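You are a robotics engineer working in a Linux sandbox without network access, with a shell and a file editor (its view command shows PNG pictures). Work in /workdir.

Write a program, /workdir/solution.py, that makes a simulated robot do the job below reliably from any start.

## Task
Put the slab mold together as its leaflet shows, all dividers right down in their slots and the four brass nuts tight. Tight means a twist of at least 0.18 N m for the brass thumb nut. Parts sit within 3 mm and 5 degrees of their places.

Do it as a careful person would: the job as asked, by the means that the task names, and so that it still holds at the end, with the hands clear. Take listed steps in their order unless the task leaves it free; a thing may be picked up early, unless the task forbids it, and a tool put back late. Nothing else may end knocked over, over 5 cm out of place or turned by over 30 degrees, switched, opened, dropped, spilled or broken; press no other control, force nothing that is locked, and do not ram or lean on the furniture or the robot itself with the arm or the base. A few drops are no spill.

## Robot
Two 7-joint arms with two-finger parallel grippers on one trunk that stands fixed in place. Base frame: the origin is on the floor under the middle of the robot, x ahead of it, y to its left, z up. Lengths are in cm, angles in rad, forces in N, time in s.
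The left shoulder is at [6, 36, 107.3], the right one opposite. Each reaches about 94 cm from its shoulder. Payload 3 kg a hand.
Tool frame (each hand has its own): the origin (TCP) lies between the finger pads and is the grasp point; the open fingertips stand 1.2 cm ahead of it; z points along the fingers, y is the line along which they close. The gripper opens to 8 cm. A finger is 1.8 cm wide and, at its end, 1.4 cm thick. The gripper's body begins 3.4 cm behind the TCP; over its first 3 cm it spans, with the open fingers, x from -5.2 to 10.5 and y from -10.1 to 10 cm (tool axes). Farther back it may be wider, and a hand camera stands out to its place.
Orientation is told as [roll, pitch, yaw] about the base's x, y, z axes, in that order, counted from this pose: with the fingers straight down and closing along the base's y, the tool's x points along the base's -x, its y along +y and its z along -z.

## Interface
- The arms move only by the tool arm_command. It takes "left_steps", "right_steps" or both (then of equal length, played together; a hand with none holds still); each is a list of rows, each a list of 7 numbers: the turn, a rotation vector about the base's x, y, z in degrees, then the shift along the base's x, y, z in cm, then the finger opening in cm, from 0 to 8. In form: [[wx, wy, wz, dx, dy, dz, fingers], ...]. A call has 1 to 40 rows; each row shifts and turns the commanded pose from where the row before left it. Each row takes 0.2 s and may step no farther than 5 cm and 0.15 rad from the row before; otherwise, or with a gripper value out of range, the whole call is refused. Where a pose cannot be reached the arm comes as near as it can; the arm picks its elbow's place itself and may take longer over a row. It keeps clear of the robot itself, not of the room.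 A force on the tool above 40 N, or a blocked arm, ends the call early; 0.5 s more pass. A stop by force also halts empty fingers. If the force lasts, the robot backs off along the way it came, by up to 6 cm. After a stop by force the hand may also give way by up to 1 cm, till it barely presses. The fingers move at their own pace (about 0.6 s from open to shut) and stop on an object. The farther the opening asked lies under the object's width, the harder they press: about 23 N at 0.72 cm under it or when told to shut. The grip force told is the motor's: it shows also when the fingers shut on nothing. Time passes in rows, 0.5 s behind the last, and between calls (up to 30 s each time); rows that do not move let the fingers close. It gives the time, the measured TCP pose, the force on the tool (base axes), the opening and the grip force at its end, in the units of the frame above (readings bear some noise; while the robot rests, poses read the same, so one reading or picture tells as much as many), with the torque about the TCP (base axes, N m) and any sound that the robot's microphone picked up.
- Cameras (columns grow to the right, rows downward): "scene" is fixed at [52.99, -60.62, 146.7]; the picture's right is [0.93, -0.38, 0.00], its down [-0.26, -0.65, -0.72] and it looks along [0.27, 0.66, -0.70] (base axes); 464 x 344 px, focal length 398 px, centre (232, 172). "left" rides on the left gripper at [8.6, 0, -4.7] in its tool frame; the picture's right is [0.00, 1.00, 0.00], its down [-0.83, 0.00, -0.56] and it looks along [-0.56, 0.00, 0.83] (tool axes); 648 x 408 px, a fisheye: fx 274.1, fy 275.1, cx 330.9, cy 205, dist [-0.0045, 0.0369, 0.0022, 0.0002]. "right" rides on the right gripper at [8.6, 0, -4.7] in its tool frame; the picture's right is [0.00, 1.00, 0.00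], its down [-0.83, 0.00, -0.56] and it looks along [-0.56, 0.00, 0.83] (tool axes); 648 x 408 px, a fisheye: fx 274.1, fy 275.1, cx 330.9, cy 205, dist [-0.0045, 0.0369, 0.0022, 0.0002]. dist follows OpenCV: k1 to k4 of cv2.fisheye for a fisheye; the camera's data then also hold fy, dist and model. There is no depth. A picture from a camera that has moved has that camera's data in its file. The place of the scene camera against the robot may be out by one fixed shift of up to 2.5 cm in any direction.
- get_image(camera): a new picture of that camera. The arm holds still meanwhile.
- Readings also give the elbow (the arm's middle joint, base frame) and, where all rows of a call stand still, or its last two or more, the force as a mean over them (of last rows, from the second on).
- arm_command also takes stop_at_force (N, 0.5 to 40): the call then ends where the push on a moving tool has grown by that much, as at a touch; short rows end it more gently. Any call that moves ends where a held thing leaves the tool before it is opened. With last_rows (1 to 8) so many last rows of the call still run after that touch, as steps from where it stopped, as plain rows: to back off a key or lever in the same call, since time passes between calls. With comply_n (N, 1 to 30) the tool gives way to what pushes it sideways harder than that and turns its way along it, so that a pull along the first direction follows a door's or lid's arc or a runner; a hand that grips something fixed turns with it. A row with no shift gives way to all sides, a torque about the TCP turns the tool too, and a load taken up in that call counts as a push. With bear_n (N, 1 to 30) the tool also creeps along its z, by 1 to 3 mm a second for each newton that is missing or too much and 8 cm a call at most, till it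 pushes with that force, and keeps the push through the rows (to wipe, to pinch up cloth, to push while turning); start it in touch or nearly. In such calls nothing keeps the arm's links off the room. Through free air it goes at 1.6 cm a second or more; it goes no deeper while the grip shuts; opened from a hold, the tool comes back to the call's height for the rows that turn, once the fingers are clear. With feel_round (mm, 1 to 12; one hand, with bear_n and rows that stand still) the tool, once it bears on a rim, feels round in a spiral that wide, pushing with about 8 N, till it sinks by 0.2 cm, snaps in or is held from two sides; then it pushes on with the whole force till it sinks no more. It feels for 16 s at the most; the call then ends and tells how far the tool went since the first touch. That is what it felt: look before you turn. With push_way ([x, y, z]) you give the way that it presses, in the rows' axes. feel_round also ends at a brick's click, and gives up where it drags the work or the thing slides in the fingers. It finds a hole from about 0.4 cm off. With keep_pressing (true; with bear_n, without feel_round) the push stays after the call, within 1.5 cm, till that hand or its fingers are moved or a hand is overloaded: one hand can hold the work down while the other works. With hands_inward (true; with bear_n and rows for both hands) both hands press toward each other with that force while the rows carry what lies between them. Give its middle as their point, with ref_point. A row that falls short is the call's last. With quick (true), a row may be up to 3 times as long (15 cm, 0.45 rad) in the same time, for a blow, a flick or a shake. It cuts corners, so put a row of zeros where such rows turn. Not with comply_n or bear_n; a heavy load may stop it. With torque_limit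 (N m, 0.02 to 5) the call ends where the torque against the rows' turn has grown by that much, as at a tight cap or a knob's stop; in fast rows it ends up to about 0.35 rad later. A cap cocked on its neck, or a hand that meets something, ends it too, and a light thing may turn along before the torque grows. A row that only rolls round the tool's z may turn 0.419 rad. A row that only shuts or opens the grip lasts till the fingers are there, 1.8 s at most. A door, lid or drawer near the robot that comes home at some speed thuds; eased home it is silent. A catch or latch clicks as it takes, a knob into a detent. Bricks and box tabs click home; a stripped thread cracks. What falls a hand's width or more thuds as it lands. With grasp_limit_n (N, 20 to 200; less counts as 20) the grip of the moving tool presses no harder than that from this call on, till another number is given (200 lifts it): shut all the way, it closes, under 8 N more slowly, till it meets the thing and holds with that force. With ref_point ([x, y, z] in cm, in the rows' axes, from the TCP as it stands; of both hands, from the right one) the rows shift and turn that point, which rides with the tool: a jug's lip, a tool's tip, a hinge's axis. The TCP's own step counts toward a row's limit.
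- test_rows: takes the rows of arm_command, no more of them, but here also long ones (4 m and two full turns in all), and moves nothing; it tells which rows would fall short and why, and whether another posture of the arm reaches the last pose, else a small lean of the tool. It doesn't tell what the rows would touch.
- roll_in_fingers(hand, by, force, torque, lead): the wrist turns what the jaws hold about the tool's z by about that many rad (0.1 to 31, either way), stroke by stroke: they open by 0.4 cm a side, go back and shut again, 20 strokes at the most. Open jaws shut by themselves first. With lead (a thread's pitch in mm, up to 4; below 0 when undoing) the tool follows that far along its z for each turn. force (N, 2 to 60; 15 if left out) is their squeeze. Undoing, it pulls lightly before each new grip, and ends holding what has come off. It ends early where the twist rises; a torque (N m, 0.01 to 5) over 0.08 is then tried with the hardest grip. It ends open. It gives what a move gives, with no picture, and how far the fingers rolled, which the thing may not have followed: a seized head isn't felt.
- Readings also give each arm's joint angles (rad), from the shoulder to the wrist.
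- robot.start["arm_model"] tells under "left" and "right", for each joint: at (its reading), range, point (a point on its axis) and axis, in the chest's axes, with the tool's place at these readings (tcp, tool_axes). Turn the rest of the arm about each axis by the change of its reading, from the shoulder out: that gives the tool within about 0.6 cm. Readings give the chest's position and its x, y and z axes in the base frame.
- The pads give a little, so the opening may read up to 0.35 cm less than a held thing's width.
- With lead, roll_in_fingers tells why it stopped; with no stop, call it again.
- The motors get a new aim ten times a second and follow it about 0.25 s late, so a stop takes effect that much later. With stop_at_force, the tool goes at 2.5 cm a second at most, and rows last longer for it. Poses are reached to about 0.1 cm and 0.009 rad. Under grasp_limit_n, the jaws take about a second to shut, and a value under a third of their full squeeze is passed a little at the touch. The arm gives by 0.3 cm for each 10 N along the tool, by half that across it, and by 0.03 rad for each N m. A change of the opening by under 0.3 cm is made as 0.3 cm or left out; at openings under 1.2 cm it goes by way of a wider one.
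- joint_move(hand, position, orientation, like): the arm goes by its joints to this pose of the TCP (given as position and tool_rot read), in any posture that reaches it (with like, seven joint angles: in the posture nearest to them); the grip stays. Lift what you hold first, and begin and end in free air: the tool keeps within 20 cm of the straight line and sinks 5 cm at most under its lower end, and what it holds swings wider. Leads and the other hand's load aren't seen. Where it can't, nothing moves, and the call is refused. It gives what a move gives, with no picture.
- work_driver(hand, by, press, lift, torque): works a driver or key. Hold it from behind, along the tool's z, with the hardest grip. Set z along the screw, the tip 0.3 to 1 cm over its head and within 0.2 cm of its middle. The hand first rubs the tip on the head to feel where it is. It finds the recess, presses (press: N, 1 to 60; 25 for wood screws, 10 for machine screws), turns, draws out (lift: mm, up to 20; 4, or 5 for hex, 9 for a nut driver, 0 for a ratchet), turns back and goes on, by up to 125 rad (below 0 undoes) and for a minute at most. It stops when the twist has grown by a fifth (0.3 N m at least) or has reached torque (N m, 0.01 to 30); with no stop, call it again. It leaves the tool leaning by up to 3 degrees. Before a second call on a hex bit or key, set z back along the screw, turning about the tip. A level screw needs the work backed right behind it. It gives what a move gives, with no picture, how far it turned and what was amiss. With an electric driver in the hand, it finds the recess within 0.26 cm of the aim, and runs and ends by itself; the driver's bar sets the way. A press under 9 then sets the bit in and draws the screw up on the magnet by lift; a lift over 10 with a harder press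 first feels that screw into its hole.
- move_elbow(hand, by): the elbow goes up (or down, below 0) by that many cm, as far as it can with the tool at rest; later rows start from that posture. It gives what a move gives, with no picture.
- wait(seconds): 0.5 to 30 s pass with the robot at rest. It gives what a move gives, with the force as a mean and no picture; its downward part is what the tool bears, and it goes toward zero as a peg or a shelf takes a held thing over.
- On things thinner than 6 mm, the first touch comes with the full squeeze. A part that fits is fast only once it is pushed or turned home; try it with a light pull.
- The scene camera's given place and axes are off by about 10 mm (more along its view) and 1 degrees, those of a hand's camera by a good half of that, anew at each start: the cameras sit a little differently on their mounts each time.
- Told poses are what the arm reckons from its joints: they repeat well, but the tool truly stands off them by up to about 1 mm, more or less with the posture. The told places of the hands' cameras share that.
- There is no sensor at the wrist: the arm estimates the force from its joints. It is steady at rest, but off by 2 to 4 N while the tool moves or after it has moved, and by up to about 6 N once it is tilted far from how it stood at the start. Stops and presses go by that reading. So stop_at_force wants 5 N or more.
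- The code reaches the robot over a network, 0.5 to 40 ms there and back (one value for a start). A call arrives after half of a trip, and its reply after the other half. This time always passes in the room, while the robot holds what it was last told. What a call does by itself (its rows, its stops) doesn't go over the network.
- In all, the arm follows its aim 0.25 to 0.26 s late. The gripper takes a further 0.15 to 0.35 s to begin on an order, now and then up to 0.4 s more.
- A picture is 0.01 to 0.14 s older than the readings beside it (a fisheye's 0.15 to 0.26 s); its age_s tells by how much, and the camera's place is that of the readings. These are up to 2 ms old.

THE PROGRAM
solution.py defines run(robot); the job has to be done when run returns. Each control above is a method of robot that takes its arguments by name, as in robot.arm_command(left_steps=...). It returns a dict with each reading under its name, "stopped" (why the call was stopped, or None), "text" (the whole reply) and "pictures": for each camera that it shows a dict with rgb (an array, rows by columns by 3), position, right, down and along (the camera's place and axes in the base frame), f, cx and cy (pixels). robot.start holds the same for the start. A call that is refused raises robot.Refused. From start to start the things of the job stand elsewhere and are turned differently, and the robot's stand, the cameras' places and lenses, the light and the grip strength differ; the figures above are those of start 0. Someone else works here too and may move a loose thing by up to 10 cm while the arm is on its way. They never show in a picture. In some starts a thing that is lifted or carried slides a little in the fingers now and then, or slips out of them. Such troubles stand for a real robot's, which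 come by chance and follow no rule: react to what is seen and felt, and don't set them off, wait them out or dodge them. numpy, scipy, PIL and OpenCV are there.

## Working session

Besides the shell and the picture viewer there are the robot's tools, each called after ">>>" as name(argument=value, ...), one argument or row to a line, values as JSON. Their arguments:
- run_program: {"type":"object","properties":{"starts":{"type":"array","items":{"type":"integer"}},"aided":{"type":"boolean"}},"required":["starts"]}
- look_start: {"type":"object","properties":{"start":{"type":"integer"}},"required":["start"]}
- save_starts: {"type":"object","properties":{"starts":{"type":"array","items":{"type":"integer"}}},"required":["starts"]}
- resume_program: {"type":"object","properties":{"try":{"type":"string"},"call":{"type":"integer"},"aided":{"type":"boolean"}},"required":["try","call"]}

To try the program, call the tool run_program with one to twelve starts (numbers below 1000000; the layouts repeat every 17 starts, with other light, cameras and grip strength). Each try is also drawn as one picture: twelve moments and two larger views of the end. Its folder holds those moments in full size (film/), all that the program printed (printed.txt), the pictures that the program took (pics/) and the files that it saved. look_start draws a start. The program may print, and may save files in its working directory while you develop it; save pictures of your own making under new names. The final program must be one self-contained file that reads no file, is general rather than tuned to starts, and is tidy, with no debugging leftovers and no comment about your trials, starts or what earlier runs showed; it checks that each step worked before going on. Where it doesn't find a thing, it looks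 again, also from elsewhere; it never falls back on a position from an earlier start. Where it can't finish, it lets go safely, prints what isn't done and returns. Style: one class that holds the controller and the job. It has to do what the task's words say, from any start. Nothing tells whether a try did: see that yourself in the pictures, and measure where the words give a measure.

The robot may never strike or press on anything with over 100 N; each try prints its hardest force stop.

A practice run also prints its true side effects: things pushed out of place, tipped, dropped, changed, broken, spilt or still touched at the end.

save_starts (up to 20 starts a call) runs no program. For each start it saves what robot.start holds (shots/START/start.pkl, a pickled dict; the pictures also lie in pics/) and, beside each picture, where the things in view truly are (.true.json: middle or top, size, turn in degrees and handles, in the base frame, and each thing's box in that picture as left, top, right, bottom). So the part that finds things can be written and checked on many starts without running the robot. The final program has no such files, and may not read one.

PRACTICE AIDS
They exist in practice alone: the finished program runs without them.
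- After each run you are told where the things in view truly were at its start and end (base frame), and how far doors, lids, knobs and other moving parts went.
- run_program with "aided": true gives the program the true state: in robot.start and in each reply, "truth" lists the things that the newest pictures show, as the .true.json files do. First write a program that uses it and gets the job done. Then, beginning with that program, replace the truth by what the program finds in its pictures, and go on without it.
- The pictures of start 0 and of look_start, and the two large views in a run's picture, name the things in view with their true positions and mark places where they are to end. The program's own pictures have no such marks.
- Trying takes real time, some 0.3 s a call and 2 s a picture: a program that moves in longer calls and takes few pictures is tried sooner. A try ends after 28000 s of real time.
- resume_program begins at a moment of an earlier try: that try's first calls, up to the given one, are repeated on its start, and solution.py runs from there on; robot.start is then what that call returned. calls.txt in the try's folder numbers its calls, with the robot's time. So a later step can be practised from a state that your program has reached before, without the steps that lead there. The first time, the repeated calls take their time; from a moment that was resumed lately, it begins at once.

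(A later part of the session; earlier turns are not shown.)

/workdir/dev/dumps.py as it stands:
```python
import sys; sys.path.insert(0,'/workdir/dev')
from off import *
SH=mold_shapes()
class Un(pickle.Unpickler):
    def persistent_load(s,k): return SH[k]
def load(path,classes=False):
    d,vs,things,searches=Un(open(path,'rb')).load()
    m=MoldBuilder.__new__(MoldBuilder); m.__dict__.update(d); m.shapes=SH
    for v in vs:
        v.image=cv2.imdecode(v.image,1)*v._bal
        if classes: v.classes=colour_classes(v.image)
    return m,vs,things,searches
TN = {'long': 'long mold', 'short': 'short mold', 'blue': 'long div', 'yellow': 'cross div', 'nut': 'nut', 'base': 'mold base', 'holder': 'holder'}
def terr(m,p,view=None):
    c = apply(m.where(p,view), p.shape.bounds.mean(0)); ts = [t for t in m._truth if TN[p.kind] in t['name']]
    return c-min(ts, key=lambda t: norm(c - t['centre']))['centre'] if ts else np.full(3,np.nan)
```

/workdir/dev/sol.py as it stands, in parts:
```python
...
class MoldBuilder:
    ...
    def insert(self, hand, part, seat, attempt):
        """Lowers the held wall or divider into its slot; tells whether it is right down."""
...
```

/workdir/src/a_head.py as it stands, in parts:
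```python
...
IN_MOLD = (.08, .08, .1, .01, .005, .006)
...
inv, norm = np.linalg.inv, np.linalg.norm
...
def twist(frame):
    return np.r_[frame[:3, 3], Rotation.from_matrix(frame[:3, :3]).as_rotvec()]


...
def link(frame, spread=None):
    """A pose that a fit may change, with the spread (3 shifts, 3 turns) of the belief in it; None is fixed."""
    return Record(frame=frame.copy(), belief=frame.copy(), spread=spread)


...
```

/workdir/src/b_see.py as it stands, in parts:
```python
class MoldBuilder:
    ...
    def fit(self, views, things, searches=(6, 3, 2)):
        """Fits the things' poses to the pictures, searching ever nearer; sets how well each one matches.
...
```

```bash
cd /workdir && export OMP_NUM_THREADS=1; cat > dev/t_mold.py <<'E'
import sys; sys.path.insert(0,'/workdir/dev')
from dumps import *
for s in sys.argv[1:]:
    for f in sorted(glob.glob(f'/workdir/runs/016_start{s}/dump/*.pkl')):
        d,vs,things,_=Un(open(f,'rb')).load()
        if things[0].kind!='base' or len(things)<5: continue
        m,vs,things,searches=load(f)
        for t in things[1:]: t.link=link(t.slot,IN_MOLD)
        t0=time.time(); m.fit(vs,things,(12,6,3,2))
        print(s,f[-8:-4],len(vs),'%.0fs'%(time.time()-t0),terr(m,m.base),'sup %.2f'%(sum(t.support for t in things)/sum(t.shown for t in things)),' '.join('%s%.0f/%.0f,%.0f,%.0f'%(t.kind[0],100*t.match,*100*twist(inv(t.link.belief)@t.link.frame)[:3]) for t in things[1:]))
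E
python dev/t_mold.py 42 24 > /tmp/o0 & python dev/t_mold.py 38 34 > /tmp/o1; wait; cat /tmp/o0 /tmp/o1
```

```text
42 0407 2 0s [ 0.03  0.03 -0.  ] sup 0.89 l89/7,2,10 l94/-8,7,10 s85/-11,-8,-1 s92/-8,2,13
42 0451 2 1s [0.03 0.   0.02] sup 0.87 l88/9,2,9 l92/-10,7,9 s82/-14,-9,-1 s79/-3,8,8 b74/-10,1,14
42 0493 2 1s [-0.01  0.08  0.04] sup 0.79 l89/9,-3,7 l86/-4,9,8 s86/-24,-10,-1 s90/15,7,4 b73/-13,10,10 b60/-14,14,9
42 0535 2 1s [ 0.   0.1 -0. ] sup 0.81 l89/7,-2,8 l89/-3,9,11 s76/-14,-8,-6 s87/8,3,6 b81/-8,5,11 b66/-9,3,13 y88/-7,-7,14
42 0567 2 1s [ 0.01  0.11 -0.  ] sup 0.76 l86/6,-2,10 l90/-3,10,12 s93/-14,-2,0 s85/13,10,-3 b62/-9,5,12 b61/-7,4,11 y82/-11,-6,9 y77/-9,-7,12
42 0601 2 1s [-0.01  0.11 -0.  ] sup 0.73 l89/5,-4,7 l88/-2,11,10 s82/-11,-3,-3 s71/10,3,6 b67/-3,6,11 b58/-5,3,10 y82/-9,-5,8 y81/-12,-6,8 y93/-3,-5,10
24 0381 2 0s [-0.    0.01  0.22] sup 0.89 l91/7,7,11 l92/-10,-7,3 s90/-17,9,11 s83/12,-12,-2
24 0499 2 1s [0.   0.03 0.22] sup 0.85 l91/8,5,12 l92/-8,-6,5 s89/-23,6,14 s76/14,-9,-3 b72/17,13,15
24 0543 2 1s [-0.1   0.    0.23] sup 0.81 l87/3,5,5 l91/-2,-6,8 s81/-12,7,10 s88/17,-3,-4 b76/19,17,11 b58/-17,-20,11
24 0591 2 1s [-0.11 -0.01  0.2 ] sup 0.80 l87/2,5,8 l89/-4,-0,9 s86/-6,10,5 s92/3,0,-7 b57/4,7,5 y87/-1,3,9 b68/-4,-6,9
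24 0643 2 1s [-0.13  0.    0.21] sup 0.80 l89/3,3,5 l90/-3,-6,10 s74/-9,9,4 s96/5,-0,-9 b87/4,9,10 y74/-5,4,9 y81/-7,1,0 b66/-5,-10,9
24 0743 2 1s [-0.13 -0.    0.22] sup 0.77 l92/3,4,4 l88/-2,-5,9 s79/-11,9,2 s93/6,-1,-9 b78/3,11,11 y75/-0,1,0 y89/-5,-6,-4 y79/-7,2,2 b64/-4,-12,10
24 0802 2 1s [-0.04  0.05  0.23] sup 0.87 l87/9,12,4 l95/-8,-6,9 s86/-7,9,-3 s79/3,2,-1 b85/-1,8,-1 y91/-2,3,4 y89/5,-8,5 y85/-8,6,2 b91/0,-7,-2 y93/0,-10,4
24 0848 2 1s [0.11 0.12 0.28] sup 0.73 l78/-1,6,-4 l93/-0,-5,4 s50/0,0,0 s91/9,-2,-4 b69/9,4,20 y85/-5,2,10 y25/0,0,0 y80/1,3,20 n50/0,0,0 b68/-0,-0,8 y50/0,0,0
24 0933 2 1s [0.03 0.07 0.24] sup 0.82 l91/6,4,9 l71/-6,8,-1 s83/1,5,-3 s50/0,0,0 b82/-5,-3,1 y70/3,-1,3 y82/-4,-6,9 y80/3,3,7 n80/-13,-7,-4 n50/-0,0,0 b77/-1,5,3 y91/-6,-7,9
24 1009 2 1s [0.02 0.18 0.25] sup 0.74 l83/3,5,5 l80/-6,7,8 s50/0,0,0 s95/-7,2,-6 b67/-3,-11,10 y81/13,3,10 y50/0,0,0 y67/6,4,1 n50/0,0,0 n50/0,0,0 n60/-1,-13,-4 b48/1,18,13 y50/0,0,0
38 0451 2 0s [ 0.1  -0.1  -0.01] sup 0.88 l89/-3,1,7 l92/5,7,8 s90/-7,-1,2 s78/-6,8,-2
38 0512 2 1s [ 0.12 -0.34  0.  ] sup 0.77 l87/20,3,9 l87/-16,5,9 s84/-2,23,1 b70/18,-12,14 s83/-16,-17,-2
38 0546 2 1s [ 0.06 -0.09  0.03] sup 0.80 l87/-1,-1,9 l92/5,10,9 s87/14,-2,6 b64/1,-17,12 b77/0,-15,12 s79/-26,7,-4
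38 0598 2 1s [ 0.01 -0.11  0.03] sup 0.77 l89/1,-2,8 l88/-5,15,5 s88/17,1,9 b62/3,-13,4 b66/3,-9,4 y81/7,4,10 s91/-21,-0,-9
38 0632 2 1s [ 0.04 -0.06  0.02] sup 0.74 l84/-5,-3,7 l90/2,12,7 s92/17,-2,-2 b61/-3,-5,10 b53/-2,-8,8 y77/8,-2,7 y83/5,-2,8 s83/-17,8,-0
34 0381 2 0s [-0.01  0.01 -0.11] sup 0.88 l91/9,-6,11 l88/-3,7,7 s95/-2,1,2 s88/6,9,-4
34 0439 2 1s [-0.01  0.02 -0.12] sup 0.82 l88/8,-3,9 l89/-3,6,7 s69/-1,3,-0 s83/11,6,-3 b62/-6,-5,6
34 0477 2 1s [-0.02 -0.01 -0.1 ] sup 0.77 l90/4,-4,8 l91/2,7,6 s85/12,9,-4 s76/11,7,-8 b70/-11,-8,7 b71/-12,-7,8
34 0521 2 1s [ 0.   -0.02 -0.09] sup 0.75 l92/-0,-7,9 l86/4,6,4 s84/8,7,1 s82/14,1,-5 b61/-2,-9,11 b57/-0,-8,10 y81/9,2,10
34 0571 2 1s [-0.02  0.01 -0.09] sup 0.71 l88/0,-2,8 l89/4,7,5 s85/11,5,-5 s88/14,0,-2 b65/-4,-6,5 b58/-1,-4,7 y78/1,-0,-1 y74/3,4,5
34 0613 2 1s [-0.05  0.01 -0.09] sup 0.71 l85/-1,1,5 l81/8,5,3 s79/10,5,-1 s91/16,1,2 b52/-3,-3,4 b60/0,-4,5 y78/9,-2,18 y76/7,-1,12 y84/2,-5,19
34 0650 2 1s [ 0.    0.09 -0.11] sup 0.84 l94/-6,-6,8 l81/10,13,1 s76/6,3,3 s50/0,0,0 b79/3,-8,-3 b92/2,-10,0 y84/9,-1,5 y91/10,3,4 y80/1,-5,6 y90/3,-9,4
34 0693 2 1s [-0.1   0.14 -0.06] sup 0.64 l82/3,-0,2 l78/-5,5,-6 s50/0,0,0 s88/12,7,-9 b67/-3,-7,16 b55/-1,-5,2 y61/-3,4,36 y75/8,3,5 y49/4,-1,4 y50/0,0,0 n50/0,0,0
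34 0736 2 1s [-0.04  0.04 -0.09] sup 0.79 l89/-7,5,0 l89/11,4,16 s45/-9,4,-17 s54/8,-1,-1 b84/-1,-7,3 b79/-6,-8,4 y89/12,-2,6 y78/8,-0,4 y80/8,-8,6 y84/8,-9,4 n80/-5,-4,-0 n80/-7,-7,3
34 0810 2 1s [-0.11  0.08 -0.08] sup 0.72 l74/1,3,-1 l81/5,-1,18 s50/0,0,0 s89/13,1,-9 b43/3,-2,7 b39/10,-4,4 y75/0,-3,-1 y85/4,-2,11 y50/0,0,0 y50/0,0,0 n80/-0,-8,2 n50/0,0,0 n50/0,0,0
34 0858 1 1s [-0.06  0.11 -0.07] sup 0.78 l91/-5,4,5 l76/-5,9,-10 s68/8,2,5 s67/-5,1,-0 b81/-2,-0,2 b83/-1,-3,7 y88/-1,-2,8 y86/-3,-2,5 y89/-0,-10,7 y79/-3,-8,7 n71/0,-5,1 n50/0,0,0 n50/6,-1,9 n67/1,-2,1
```

```bash
cd /workdir && for d in runs/016_start*; do echo -n "$(basename $d | cut -c10-) "; awk '/lined up/{w=0; h=""} /wiggled/{w++} /lowered/{match($0,/\[[^]]*\]/); split(substr($0,RSTART+1,RLENGTH-2),a," "); h=h sprintf("%.1f,",a[3])} /INSERT/{printf "%s%s:%s ", substr($4,1,1), ($5=="True"?"":"FAIL"), ($4=="nut"?"":h)}' $d/log.txt; echo; done
```

```text
19 
22 l:0.4, l:0.4, s:0.3, s:0.3, 
24 l:0.5, l:0.3, s:0.4, s:0.2, b:0.4, b:0.3, y:0.3, y:0.3, y:0.3, y:0.4, n: n: n: n: 
28 l:0.5, l:0.4, s:0.4, s:0.4, b:0.4, b:0.3, y:2.2,0.2, yFAIL:0.7,0.7,0.7, y:0.0,0.5,0.5, 
32 l:0.4, l:0.4, s:0.3, s:0.4, b:0.4, b:0.4, y:0.3, 
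34 l:0.5, l:0.4, s:0.4, s:0.3, b:0.4, b:0.4, y:0.3, y:0.3, y:0.3, y:0.3, n: n: n: n: 
35 l:0.5, l:0.4, s:0.3, s:0.3, b:0.1, 
38 l:0.4, l:0.4, s:0.3, s:0.3, b:0.3, b:0.3, y:0.4, y:0.3, 
42 l:0.4, l:0.4, s:0.4, s:1.9,0.4, b:0.4, b:0.4, y:0.3, y:0.3, y:0.3, 
43 l:0.5, l:0.3, s:0.4, s:0.3, bFAIL:3.5,3.5,3.5, b:-0.0,0.3, bFAIL:4.0,3.6,2.3, b:-0.0,3.9,0.4, y:2.3,0.3, y:0.3, 
44 l:0.4, 
48 l:0.4, 
```

```bash
cd /workdir && wc -l src/*.py && cat src/a_head.py src/b_see.py
```

```text
  271 src/a_head.py
  228 src/b_see.py
  159 src/c_find.py
  165 src/d_move.py
  362 src/e_job.py
 1185 total
"""Puts the slab mold together: long walls, short walls, long dividers, cross dividers, nuts.

Each part is a small model of boxes and cylinders. Its pose comes from fitting the model's edges to the pictures
of the hand cameras, which are first calibrated on the mold's base. Lengths are in cm, angles in rad, and poses
are 4 x 4 matrices. A part's frame has its origin under its middle, x along its length, and its grooves on -y.
"""
from itertools import product
from types import SimpleNamespace as Record

import cv2
import numpy as np
from scipy import ndimage
from scipy.spatial.transform import Rotation

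SIDE = {'left': 1, 'right': -1}
DOWN = np.diag([-1., 1, -1, 1])
AREA = (54, 104, -38, 66)
ARM, WRIST, WRIST_OFFSET = 71.9, 20.7, 8.8
TRAVEL = 14.5
TIGHT = .25
SPACING = np.array([.15, .06, .15])

TABLE, WHITE, BROWN, BLUE, YELLOW, BRASS, STEEL, WOOD, DARK, HAND, ANY, LIT = range(12)
TOP_COLOUR = np.array([(140, 145, 145), (225, 220, 205), (140, 95, 75), (70, 110, 155), (190, 155, 55),
                       (210, 175, 70), (150, 150, 150), (150, 110, 65), (30, 20, 16), (90, 90, 90)], float)
SIDE_COLOUR = TOP_COLOUR * np.array([1, .62, .55, .55, .6, .6, .8, .6, 1, 1])[:, None]

PLATE, WALL, STUD_TOP, NUT = 2.2, 4., 7.5, 1.4
STUD_X, STUD_Y, SHORT_X, BLUE_Y, YELLOW_X = 11.25, 6.9, 9.6, 2.05, (-5.49, -1.83, 1.83, 5.49)
HOLDER_FLOOR, HOLDER_PITCH = .6, 3.28
COUNT = {'long': 2, 'short': 2, 'blue': 2, 'yellow': 4, 'nut': 4}
TAKER = {'short': 'long', 'blue': 'short', 'yellow': 'long'}
NAME = {'long': 'long wall', 'short': 'short wall', 'blue': 'long divider', 'yellow': 'cross divider', 'nut': 'nut'}

# How far a pose may be off before a fit: along, across, up, roll, pitch, yaw.
ON_TABLE = (.5, .5, .05, .006, .003, .05)
IN_HOLDER = (.5, .5, .05, .06, .003, .05)
ANYHOW = (.5, .5, .5, .15, .15, .15)
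GRASPED = (.3, .1, .06, .002, .004, .002)
IN_MOLD = (.08, .08, .1, .01, .005, .006)
BASE_SPREAD = (.3, .3, .04, .001, .001, .02)
ARM_SPREAD = (.05, .05, .05, .0015, .0015, .0015)

inv, norm = np.linalg.inv, np.linalg.norm


def pose(shift=(0, 0, 0), turn=(0, 0, 0)):
    frame = np.eye(4)
    frame[:3, :3], frame[:3, 3] = Rotation.from_rotvec(turn).as_matrix(), shift
    return frame


def level(x, y, z, yaw=0.):
    return pose((x, y, z), (0, 0, yaw))


def raised(frame, height):
    return pose((0, 0, height)) @ frame


def tool(place, yaw, lean=0.):
    """A tool pose with the fingers down; a positive lean lifts the camera."""
    return level(*place, yaw) @ pose(turn=(0, lean, 0)) @ DOWN


def apply(frame, points):
    return np.asarray(points) @ frame[:3, :3].T + frame[:3, 3]


def twist(frame):
    return np.r_[frame[:3, 3], Rotation.from_matrix(frame[:3, :3]).as_rotvec()]


def heading(frame):
    return np.arctan2(frame[1, 0], frame[0, 0])


def ramp(value, start, end):
    return np.clip((value - start) / (end - start), 0, 1)


def told_camera(shot):
    camera = pose(shot['position'])
    camera[:3, :3] = Rotation.from_matrix(np.c_[shot['right'], shot['down'], shot['along']]).as_matrix()
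    return camera


def link(frame, spread=None):
    """A pose that a fit may change, with the spread (3 shifts, 3 turns) of the belief in it; None is fixed."""
    return Record(frame=frame.copy(), belief=frame.copy(), spread=spread)


def product_of(links):
    frame = np.eye(4)
    for item in links:
        frame = frame @ item.frame
    return frame


def comb(length, y0, y1, z0, z1, cuts=()):
    """The boxes that are left of a bar after the cuts, each given as (middle, width)."""
    ends = [-length / 2] + [e for x, w in sorted(cuts) for e in (x - w / 2, x + w / 2)] + [length / 2]
    return [((a, y0, z0), (b, y1, z1)) for a, b in zip(ends[::2], ends[1::2])]


def solid(material, sharp, blunt=(), posts=(), holes=(), rounding=0.):
    """A shape of boxes and upright posts (x, y, radius, foot, top, material), with points along its edges.

    The blunt boxes stand for chamfered or rounded parts: their crosswise edges don't show.
    """
    boxes = np.array([*sharp, *blunt], float).reshape(-1, 2, 3)
    points, tangents, outward = [], [], []
    for (number, (low, high)), axis, a, b in product(enumerate(boxes), range(3), (0, 1), (0, 1)):
        if axis == 1 and number >= len(sharp):
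            continue
        across, count = [k for k in range(3) if k != axis], max(1, round((high - low)[axis] / SPACING[axis]))
        line = np.tile(low, (count, 1))
        line[:, across] += (high - low)[across] * (a, b)
        line[:, axis] += (np.arange(count) + .5) * (high - low)[axis] / count
        corners = np.dot(list(product((-1, 1), repeat=2)), np.eye(3)[across])
        beside = (line[:, None] - .01 * corners)[:, :, None]
        filled = ((beside > boxes[:, 0]) & (beside < boxes[:, 1])).all(3).any(2)
        edge = filled.sum(1) % 2 == 1
        points.append(line[edge])
        tangents.append(np.tile(np.eye(3)[axis], (edge.sum(), 1)))
        outward.append((filled @ corners * (filled.sum(1, keepdims=True) == 1))[edge])
    for x, y, radius, z in [(*ring[:3], z) for ring in (*posts, *holes) for z in ring[3:5]]:
        angle = np.linspace(0, 2 * np.pi, int(radius * 52), endpoint=False)
        points.append(np.c_[x + radius * np.cos(angle), y + radius * np.sin(angle), z + 0 * angle])
        tangents.append(np.c_[-np.sin(angle), np.cos(angle), 0 * angle])
        outward.append(0 * points[-1])
    points = np.vstack(points)
    return Record(material=material, boxes=boxes, posts=posts, holes=holes, points=points, rounding=rounding,
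                  tangents=np.vstack(tangents), outward=np.vstack(outward), bounds=np.array([points.min(0), points.max(0)]))


def mold_shapes():
    narrow, pair = [(x, .45) for x in YELLOW_X], [(-BLUE_Y, .45), (BLUE_Y, .45)]
    wide, mouths = [(-SHORT_X, 1.35), (SHORT_X, 1.35)], [(x, .72) for x in YELLOW_X]
    tab, tab_top = comb(2.6, -.15, .15, WALL, 5.4), comb(2.6, -.15, .15, 5.4, 5.9)
    studs = [(a * STUD_X, b * STUD_Y, .3, PLATE, STUD_TOP, STEEL) for a in (-1, 1) for b in (-1, 1)]
    return {
        'base': solid(WHITE, comb(26, -8.6, 8.6, 0, PLATE), posts=studs, rounding=.1),
        'long': solid(BROWN, comb(24.4, -.3, .9, 0, WALL) + comb(24.4, -.9, -.3, 0, WALL, narrow + wide),
                      holes=[(a * STUD_X, 0, .37, 0, WALL) for a in (-1, 1)], rounding=.1),
        'short': solid(BROWN, comb(13, -.1, .6, 0, WALL) + comb(13, -.6, -.1, 0, WALL, pair), rounding=.1),
        'blue': solid(BLUE, comb(18.8, -.15, .15, 0, 1.9) + comb(18.8, -.15, .15, 1.9, 3.85, [(x, .42) for x in YELLOW_X])
                      + comb(18.8, -.15, .15, 3.85, WALL, [(0, 18)]) + tab,
                      comb(18, -.15, .15, 3.85, WALL, mouths) + tab_top),
        'yellow': solid(YELLOW, comb(13, -.15, .15, 2, WALL) + comb(13, -.15, .15, 0, 2, pair) + tab, tab_top),
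        'nut': solid(BRASS, [], posts=[(0, 0, 1.25, .4, NUT, BRASS), (0, 0, .5, 0, .4, BRASS)],
                     holes=[(0, 0, .34, .4, NUT)]),
        'holder': solid(WOOD, comb(11.2, -9.5, 9.5, 0, HOLDER_FLOOR) + comb(9.6, -9.5, 9.5, HOLDER_FLOOR, 1.8, [(0, 6.4)]))}


def gripper_boxes(width, extra=0.):
    """The gripper at an opening as boxes in the tool frame, each grown by the extra."""
    boxes = [((-1.3, -10.2, -5), (1.3, 10.2, -3.4)), ((-3, -10.2, -10), (3, 10.2, -4.2)),
             ((-5.2, -1.5, -8.2), (0, 1.5, -4.3)), ((0, -1.5, -12), (10.5, 1.5, -5.4)),
             ((7.6, -1.5, -8), (9.6, 1.5, -4.7)), ((-5, -5, -28), (5, 5, -10))]
    for side, (y0, y1, z0, z1) in product((-1, 1), ((0, 1.4, -.6, 1.2), (.1, 1.9, -1.4, -.6), (.3, 2.6, -3.4, -1.4))):
        near, far = sorted(side * (width / 2 + np.array([y0, y1])))
        boxes.append(((-.9, near, z0), (.9, far, z1)))
    return np.array(boxes) + np.array([[-extra], [extra]])


def box_distance(points, boxes):
    """The signed distance from each point to the nearest box."""
    gap = abs(points[:, None] - boxes.mean(1)) - (boxes[:, 1] - boxes[:, 0]) / 2
    return (norm(np.maximum(gap, 0), axis=2) + np.minimum(gap.max(2), 0)).min(1)


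def slab_hits(origin, directions, boxes):
    """Where rays enter each box, where they leave it, and where they enter its three slabs."""
    scale = 1 / np.where(abs(directions) < 1e-9, 1e-9, directions)[:, None]
    first, second = (boxes[:, 0] - origin) * scale, (boxes[:, 1] - origin) * scale
    entries = np.minimum(first, second)
    return entries.max(2), np.maximum(first, second).min(2), entries


def shape_hits(shape, origin, directions):
    """The depth, the normal and the material at which rays in the shape's frame meet it."""
    rows = np.arange(len(directions))
    depth, normal = np.full(len(rows), np.inf), np.zeros((len(rows), 3))
    material = np.full(len(rows), shape.material)
    if len(shape.boxes):
        enter, leave, entries = slab_hits(origin, directions, shape.boxes)
        enter = np.where((enter < leave) & (enter > 0), enter, np.inf)
        depth, axis = enter.min(1), entries[rows, enter.argmin(1)].argmax(1)
        normal[rows, axis] = -np.sign(directions[rows, axis])
    for x, y, radius, foot, top, skin in shape.posts:
        offset, flat, rise = origin[:2] - (x, y), directions[:, :2], directions[:, 2] + 1e-12
        square, half = (flat ** 2).sum(1) + 1e-12, flat @ offset
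        root = np.sqrt(np.maximum(half ** 2 - square * (offset @ offset - radius ** 2), 0))
        caps, mantle = np.sort([(foot - origin[2]) / rise, (top - origin[2]) / rise], 0), (-half - root) / square
        enter = np.maximum(caps[0], mantle)
        hit = (enter < np.minimum(caps[1], (root - half) / square)) & (enter > 0) & (enter < depth)
        outward = np.where((caps[0] > mantle)[:, None], np.outer(-np.sign(rise), (0, 0, 1)),
                           np.c_[(offset + enter[:, None] * flat) / radius, 0 * rise])
        depth[hit], normal[hit], material[hit] = enter[hit], outward[hit], skin
    spot = origin + np.where(np.isfinite(depth), depth, 0)[:, None] * directions
    for x, y, radius, _, _ in shape.holes:
        material[(norm(spot[:, :2] - (x, y), axis=1) < radius) & (abs(normal[:, 2]) > .5)] = DARK
    if shape.material == BROWN:
        material[((spot > shape.bounds[0] + .01) & (spot < shape.bounds[1] - .01)).all(1)] = DARK
    return depth, normal, material


def cast(origin, directions, scene, table):
    """Follows rays into a list of (shape, pose); gives their depth, the index met, its material and its normal."""
    depth = np.where(directions[:, 2] < -1e-3, (table - .02 - origin[2]) / np.minimum(directions[:, 2], -1e-3), 1e4)
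    index, material = np.full(len(depth), -1), np.full(len(depth), TABLE)
    normals = np.tile((0, 0, 1.), (len(depth), 1))
    for k, (shape, frame) in enumerate(scene):
        start, ways = (origin - frame[:3, 3]) @ frame[:3, :3], directions @ frame[:3, :3]
        enter, leave, _ = slab_hits(start, ways, shape.bounds[None])
        near = np.flatnonzero((enter[:, 0] < np.minimum(leave[:, 0], depth)) & (leave[:, 0] > 0))
        if len(near):
            reach, normal, skin = shape_hits(shape, start, ways[near])
            hit = reach < depth[near]
            rays = near[hit]
            depth[rays], index[rays], material[rays] = reach[hit], k, skin[hit]
            normals[rays] = normal[hit] @ frame[:3, :3].T
    return depth, index, material, normals


def fisheye(lens, angle):
    return angle * np.polyval([*lens.dist[::-1], 1], angle ** 2)


def project(lens, points):
    """The pixels of points given in the camera's frame."""
    radius = np.hypot(points[..., 0], points[..., 1]) + 1e-12
    scale = fisheye(lens, np.arctan2(radius, points[..., 2]).clip(0, 1.6)) / radius
    return lens.centre + lens.focal * points[..., :2] * scale[..., None]


def rays_of(lens, pixels):
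    """The unit directions of pixels in the camera's frame."""
    flat, angles = (pixels - lens.centre) / lens.focal, np.linspace(0, 1.6, 400)
    radius = norm(flat, axis=-1, keepdims=True) + 1e-12
    angle = np.interp(radius, fisheye(lens, angles), angles)
    return np.concatenate([np.sin(angle) * flat / radius, np.cos(angle)], -1)


def in_picture(lens, pixels):
    return ((pixels > 5) & (pixels < lens.size - 6)).all(-1) & (norm((pixels - lens.centre) / lens.focal, axis=-1) < 1.1)


def tone(colour):
    """Colours on a scale on which a shadow shifts all three channels alike."""
    return np.log(np.maximum(colour, 0) + 25)


def colour_classes(image):
    """How much each pixel of a balanced picture looks like each material, from 0 to 255."""
    smooth = cv2.GaussianBlur(image, (0, 0), .8)
    log = np.log(smooth + 6)
    red, blue = log[..., 0] - log[..., 1], log[..., 2] - log[..., 1]
    tint, hue, light = np.hypot(red, blue), np.degrees(np.arctan2(-blue, red)), smooth.mean(2) / 144
    classes = {ANY: np.maximum(ramp(tint, .1, .16), ramp(light, 1.2, 1.35)),
               LIT: ramp(light, .7, .9),
               WHITE: ramp(tint, .24, .18) * ramp(light, 1.12, 1.3),
               BROWN: ramp(tint, .14, .22) * ramp(hue, 5, 15) * ramp(hue, 52, 44),
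               BLUE: ramp(-red, .08, .14) * ramp(blue - red, .05, .15),
               YELLOW: ramp(tint, .3, .5) * ramp(hue, 62, 70) * ramp(hue, 110, 100),
               WOOD: ramp(tint, .2, .3) * ramp(hue, 30, 40) * ramp(hue, 80, 70)}
    classes[BRASS] = np.maximum(classes[YELLOW], ramp(light, 1.15, 1.35) * ramp(abs(hue - 85), 35, 25))
    return {material: np.uint8(255 * share) for material, share in classes.items()}


class MoldBuilder:
    """The controller and the job."""

    def __init__(self, robot):
        self.robot, self.reading = robot, robot.start
        self.shapes, self.things, self.base = mold_shapes(), [], None
        self.table, self.clutter, self.ground = 74., np.zeros((0, 3)), None
        chest = np.array(self.reading['chest position'])
        self.shoulder = {hand: chest + robot.start['arm_model'][hand]['point'][0] for hand in SIDE}
        self.aim = {hand: self.tool_pose(hand) for hand in SIDE}
        self.opening = {hand: 8. for hand in SIDE}
        self.parked, self.searches = set(), 0
        self.balance = {hand: np.ones(3, np.float32) for hand in SIDE}
        self.lens, self.mount = {}, {}
        for hand in SIDE:
            shot = robot.start['pictures'][hand]
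            self.mount[hand] = link(inv(self.aim[hand]) @ told_camera(shot))
            self.lens[hand] = Record(centre=np.array([shot['cx'], shot['cy']]), dist=np.array(shot['dist']),
                                     focal=np.array([shot['f'], shot['fy']]), size=np.array(shot['rgb'].shape[1::-1]))

    # ------------------------------------------------------------------ things and their poses

    def tool_pose(self, hand):
        turn = Rotation.from_euler('xyz', self.reading[hand + '_tool_rot']).as_rotvec()
        return pose(self.reading[hand + '_position'], turn) @ DOWN

    def thing(self, kind, frame):
        """A thing rides on the table (carrier None), on the base, or in a hand (carrier is the hand's name)."""
        return Record(kind=kind, shape=self.shapes[kind], link=link(frame, ON_TABLE), carrier=None, slot=None)

    def chain(self, thing, view=None):
        if thing.carrier is None:
            return [thing.link]
        if thing.carrier is self.base:
            return [self.base.link, thing.link]
        return [view.arms[thing.carrier] if view else link(self.tool_pose(thing.carrier)), thing.link, thing.grasp]

    def where(self, thing, view=None):
        return product_of(self.chain(thing, view))

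    def camera_chain(self, view):
        return [view.arms[view.hand], self.mount[view.hand]]

    def camera(self, view):
        return product_of(self.camera_chain(view))

    def scene(self, view, things):
        """The things, and after them both grippers, as they stood for this picture."""
        return ([(thing.shape, self.where(thing, view)) for thing in things]
                + [(view.grippers[hand], view.arms[hand].frame) for hand in SIDE])

    # ------------------------------------------------------------------ pictures

    def look(self, hand, spread=None):
        """A picture by a hand at rest. With a spread, fits may take the arm to be so far off its reading."""
        self.reading = self.robot.wait(seconds=.6)
        shot = self.robot.get_image(camera=hand)['pictures'][hand]
        view = Record(hand=hand, lens=self.lens[hand], arms={}, grippers={})
        for other in SIDE:
            boxes = gripper_boxes(self.reading[other + '_grip_width'], .15)
            boxes = np.delete(boxes, (3, 4), 0) if other == hand else boxes
            view.arms[other] = link(self.tool_pose(other))
            view.grippers[other] = Record(material=HAND, boxes=boxes, posts=(), holes=(),
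                                          bounds=np.array([boxes[:, 0].min(0), boxes[:, 1].max(0)]))
        view.arms[hand] = link(told_camera(shot) @ inv(self.mount[hand].belief), spread)
        self.balance_colours(view, np.float32(shot['rgb']))
        view.image = shot['rgb'] * self.balance[hand]
        view.classes = colour_classes(view.image)
        return view

    def visible(self, view, points, things=()):
        """The pixels of points, and whether each is in the picture and hidden by neither a thing nor a gripper."""
        camera = self.camera(view)
        pixels = project(view.lens, apply(inv(camera), points))
        seen = in_picture(view.lens, pixels)
        ways = points[seen] - camera[:3, 3]
        distance = norm(ways, axis=1)
        seen[seen] = cast(camera[:3, 3], ways / distance[:, None], self.scene(view, things), 0)[0] > distance - .06
        return pixels, seen

    def balance_colours(self, view, raw):
        """Sets the camera's colour gains so that the bare table takes on its usual colour."""
        points = np.array(list(product(np.arange(59., 95), np.arange(-27., 44), [self.table])))
        pixels, seen = self.visible(view, points, self.things)
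        column, row = pixels[seen].round().astype(int).T
        log = np.log(raw[row, column] + 4)
        log = log[(np.ptp(log, axis=1) < .25) & (log.mean(1) > 3.8)]
        if len(log) > 40:
            usual = np.percentile(log, 40, axis=0)
            for _ in range(3):
                usual = np.median(log[np.argsort(np.ptp(log - usual, axis=1) + .3 * abs((log - usual).mean(1)))
                                      [:len(log) // 2]], 0)
            self.balance[view.hand] = np.float32(TOP_COLOUR[TABLE] / (np.exp(usual) - 4))

    # ------------------------------------------------------------------ fitting edges

    def expected_edges(self, view, scene, index, spacing):
        """The points on one shape's edges that should show in the picture, with the colour step across each."""
        (shape, frame), camera = scene[index], self.camera(view)
        eye, local = camera[:3, 3], inv(camera) @ frame
        points, tangents = [shape.points], [shape.tangents]
        for x, y, radius, foot, top, _ in shape.posts:
            away, z = inv(local)[:2, 3] - (x, y), np.arange(foot + .075, top, .15)
            for side in (-1, 1) if norm(away) > 1.05 * radius else ():
                angle = np.arctan2(away[1], away[0]) + side * np.arccos(radius / norm(away))
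                points.append(np.c_[x + radius * np.cos(angle) + 0 * z, y + radius * np.sin(angle) + 0 * z, z])
                tangents.append(np.tile((0, 0, 1.), (len(z), 1)))
        points, tangents = np.vstack(points), np.vstack(tangents)
        outward = np.vstack([shape.outward, 0 * points[len(shape.points):]])
        pixels = project(view.lens, apply(local, points))
        along = (project(view.lens, apply(local, points + .1 * SPACING * tangents)) - pixels) * 10
        keep = in_picture(view.lens, pixels) & (np.arange(len(points)) * .618034 % 1 < norm(along, axis=1) / spacing)
        ways = apply(frame, points[keep]) - eye
        distance = norm(ways, axis=1)
        keep[keep] = cast(eye, ways / distance[:, None], scene, self.table)[0] > distance - .06
        points, tangents, outward, pixels, along = (a[keep] for a in (points, tangents, outward, pixels, along))
        along /= norm(along, axis=1, keepdims=True)
        across = along[:, ::-1] * (1, -1)
        probes = pixels[:, None] + across[:, None] * np.array([-1.6, -.4, .4, 1.6, -3, 3])[:, None]
        rays = rays_of(view.lens, probes).reshape(-1, 3) @ camera[:3, :3].T
        _, met, material, normals = cast(eye, rays, scene, self.table)
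        upward, grazing = normals[:, 2:].clip(0, 1), (abs((normals * rays).sum(1)) < .12) & (met >= 0)
        colour = tone(TOP_COLOUR[material] * upward + SIDE_COLOUR[material] * (1 - upward)).reshape(-1, 6, 3)
        met, material, grazing = (a.reshape(-1, 6) for a in (met, material, grazing))
        step = colour[:, 2] - colour[:, 1]
        size = norm(step, axis=1)
        uneven = norm(colour[:, 0] - colour[:, 1], axis=1) + norm(colour[:, 3] - colour[:, 2], axis=1)
        keep = ((size > .2) & (uneven < .35 * size) & (material != HAND).all(1) & (met[:, 1:3] == index).any(1)
                & ~grazing[:, 1:3].any(1))
        aside = np.cross(tangents, points - inv(local)[:3, 3])
        aside /= norm(aside, axis=1, keepdims=True)
        jut = (aside * outward).sum(1, keepdims=True)
        points = (points - shape.rounding * aside * np.where(abs(jut) > 1, jut - np.sign(jut), .29 * jut))[keep]
        return Record(points=points, pixels=project(view.lens, apply(local, points)), along=along[keep], across=across[keep],
                      step=step[keep], lengthwise=abs(tangents[keep, 0]) > .999, crosswise=abs(tangents[keep, 1]) > .999)

    @staticmethod
    def measure_edges(view, edges, search):
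        """Finds each expected edge within so many pixels; sets where it was found and how much that counts."""
        shifts, rows = np.arange(-search - 2, search + 2.01, .5), np.arange(len(edges.pixels))
        spots = (edges.pixels[:, None, None] + edges.across[:, None, None] * shifts[:, None, None]
                 + edges.along[:, None, None] * np.array([[-.8], [.8]])).reshape(len(rows), -1, 2)
        profile = cv2.remap(view.image, np.float32(spots), None, cv2.INTER_CUBIC).reshape(len(rows), -1, 2, 3).mean(2)
        way = edges.step - .9 * edges.step.mean(1, keepdims=True)
        way /= norm(way, axis=1, keepdims=True)
        size = (edges.step * way).sum(1, keepdims=True)
        slope = 2 * ndimage.gaussian_filter1d((tone(profile) * way[:, None]).sum(2), 1.3, order=1)
        peaks = slope * (slope == ndimage.maximum_filter1d(slope, 3)) * (abs(shifts) <= search)
        best = (np.minimum(peaks, .25 * size) * np.exp(-.5 * (shifts / search) ** 2)).argmax(1).clip(3, len(shifts) - 4)
        edges.weight = ramp(peaks[rows, best] - np.maximum(.018, .04 * size[:, 0]), 0, .03)
        light = ndimage.gaussian_filter1d((profile.clip(0) / 255) ** 2.2, 1.3, axis=1, order=1)
        slope = (light * light[rows, best][:, None]).sum(2)
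        for _ in range(2):
            best = best - 1 + np.argmax([slope[rows, best + k] for k in (-1, 0, 1)], 0)
        before, peak, after = (slope[rows, best + k] for k in (-1, 0, 1))
        shift = shifts[best] + .25 * ((before - after) / np.minimum(before - 2 * peak + after, -1e-14)).clip(-1, 1)
        edges.found = edges.pixels + edges.across * shift[:, None]

    def edge_equations(self, edges, columns):
        """Sets the edges' misses in pixels and gives their derivatives by the links that have columns."""
        view, chain = edges.view, self.chain(edges.thing, edges.view)
        to_camera, world = inv(self.camera(view)), apply(product_of(chain), edges.points)
        pixels = project(view.lens, apply(to_camera, world[:, None] + np.r_[[[0, 0, 0]], np.eye(3) * 1e-3]))
        edges.miss = ((edges.found - pixels[:, 0]) * edges.across).sum(1)
        gradient = ((pixels[:, 1:] - pixels[:, :1]) * edges.across[:, None]).sum(2) * 1e3
        slopes = np.zeros((len(world), 6 * len(columns)))
        for sign, links in ((1, chain), (-1, self.camera_chain(view))):
            for k, item in enumerate(links):
                if id(item) in columns:
                    frame, first = product_of(links[:k + 1]), columns[id(item)]
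                    local = gradient @ frame[:3, :3]
                    slopes[:, first:first + 6] += sign * np.c_[local, np.cross(apply(inv(frame), world), local)]
        if self.edge_on(edges.thing):
            slopes[np.ix_(~edges.crosswise, columns[id(edges.thing.link)] + np.array([0, 2, 4]))] = 0
        return slopes

    def fit(self, views, things, searches=(6, 3, 2)):
        """Fits the things' poses to the pictures, searching ever nearer; sets how well each one matches.

        A pose that is known much better than the width of a search is held fixed in it.
        """
        present = things + [other for other in self.things if all(other is not thing for thing in things)]
        links = [item for view in views for item in self.camera_chain(view)] + [thing.link for thing in things]
        for search in searches:
            free = list({id(item): item for item in links
                         if item.spread is not None and 40 * max(item.spread[:3]) >= search}.values())
            columns, priors = {id(item): 6 * k for k, item in enumerate(free)}, [inv(item.belief) for item in free]
            stiffness = np.concatenate([item.spread for item in free]) ** -2.
            measured = []
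            for view in views:
                scene = self.scene(view, present)
                for index, thing in enumerate(things):
                    edges = self.expected_edges(view, scene, index, max(1.5, search / 2))
                    if len(edges.points):
                        edges.view, edges.thing = view, thing
                        self.measure_edges(view, edges, search)
                        measured.append(edges)
            for round_ in range(4):
                matrix = np.diag(stiffness)
                pull = -stiffness * np.concatenate([twist(prior @ item.frame) for prior, item in zip(priors, free)])
                for edges in measured:
                    slopes = self.edge_equations(edges, columns)
                    weight = edges.weight / (1 + (edges.miss / max(.4, search / (2 + round_))) ** 2) / .36
                    matrix += slopes.T @ (slopes * weight[:, None])
                    pull += slopes.T @ (weight * edges.miss)
                for item, change in zip(free, np.linalg.solve(matrix, pull).reshape(-1, 2, 3)):
                    item.frame = item.frame @ pose(*change)
        for thing in things:
            self.rate(thing, [edges for edges in measured if edges.thing is thing])
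            if thing.carrier is None:
                thing.link.belief = pose(np.r_[(thing.link.frame - thing.link.belief)[:2, 3], 0]) @ thing.link.belief
        return measured

    def rate(self, thing, measured):
        """Sets the number of a thing's edge points in view, the share that match, and the matches less the misses."""
        good = np.concatenate([[]] + [(abs(edges.miss) < 1) & (edges.weight > .2) for edges in measured])
        lengthwise, crosswise = (np.concatenate([[]] + [getattr(edges, way) for edges in measured]) > 0
                                 for way in ('lengthwise', 'crosswise'))
        thing.shown, thing.support = len(good), 2 * good.sum() - len(good)
        groups = (lengthwise, crosswise) if self.edge_on(thing) else (lengthwise, ~lengthwise)
        thing.match = min((good[group].sum() + 2) / (group.sum() + 4) for group in groups
                          if group.sum() >= len(good) / 50)

    @staticmethod
    def edge_on(thing):
        """Whether a part is held by its faces, so that only its crosswise edges tell where it sits in their plane."""
        return isinstance(thing.carrier, str) and thing.kind != 'nut' and abs(thing.grasp.frame[1, 1]) > .9
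```

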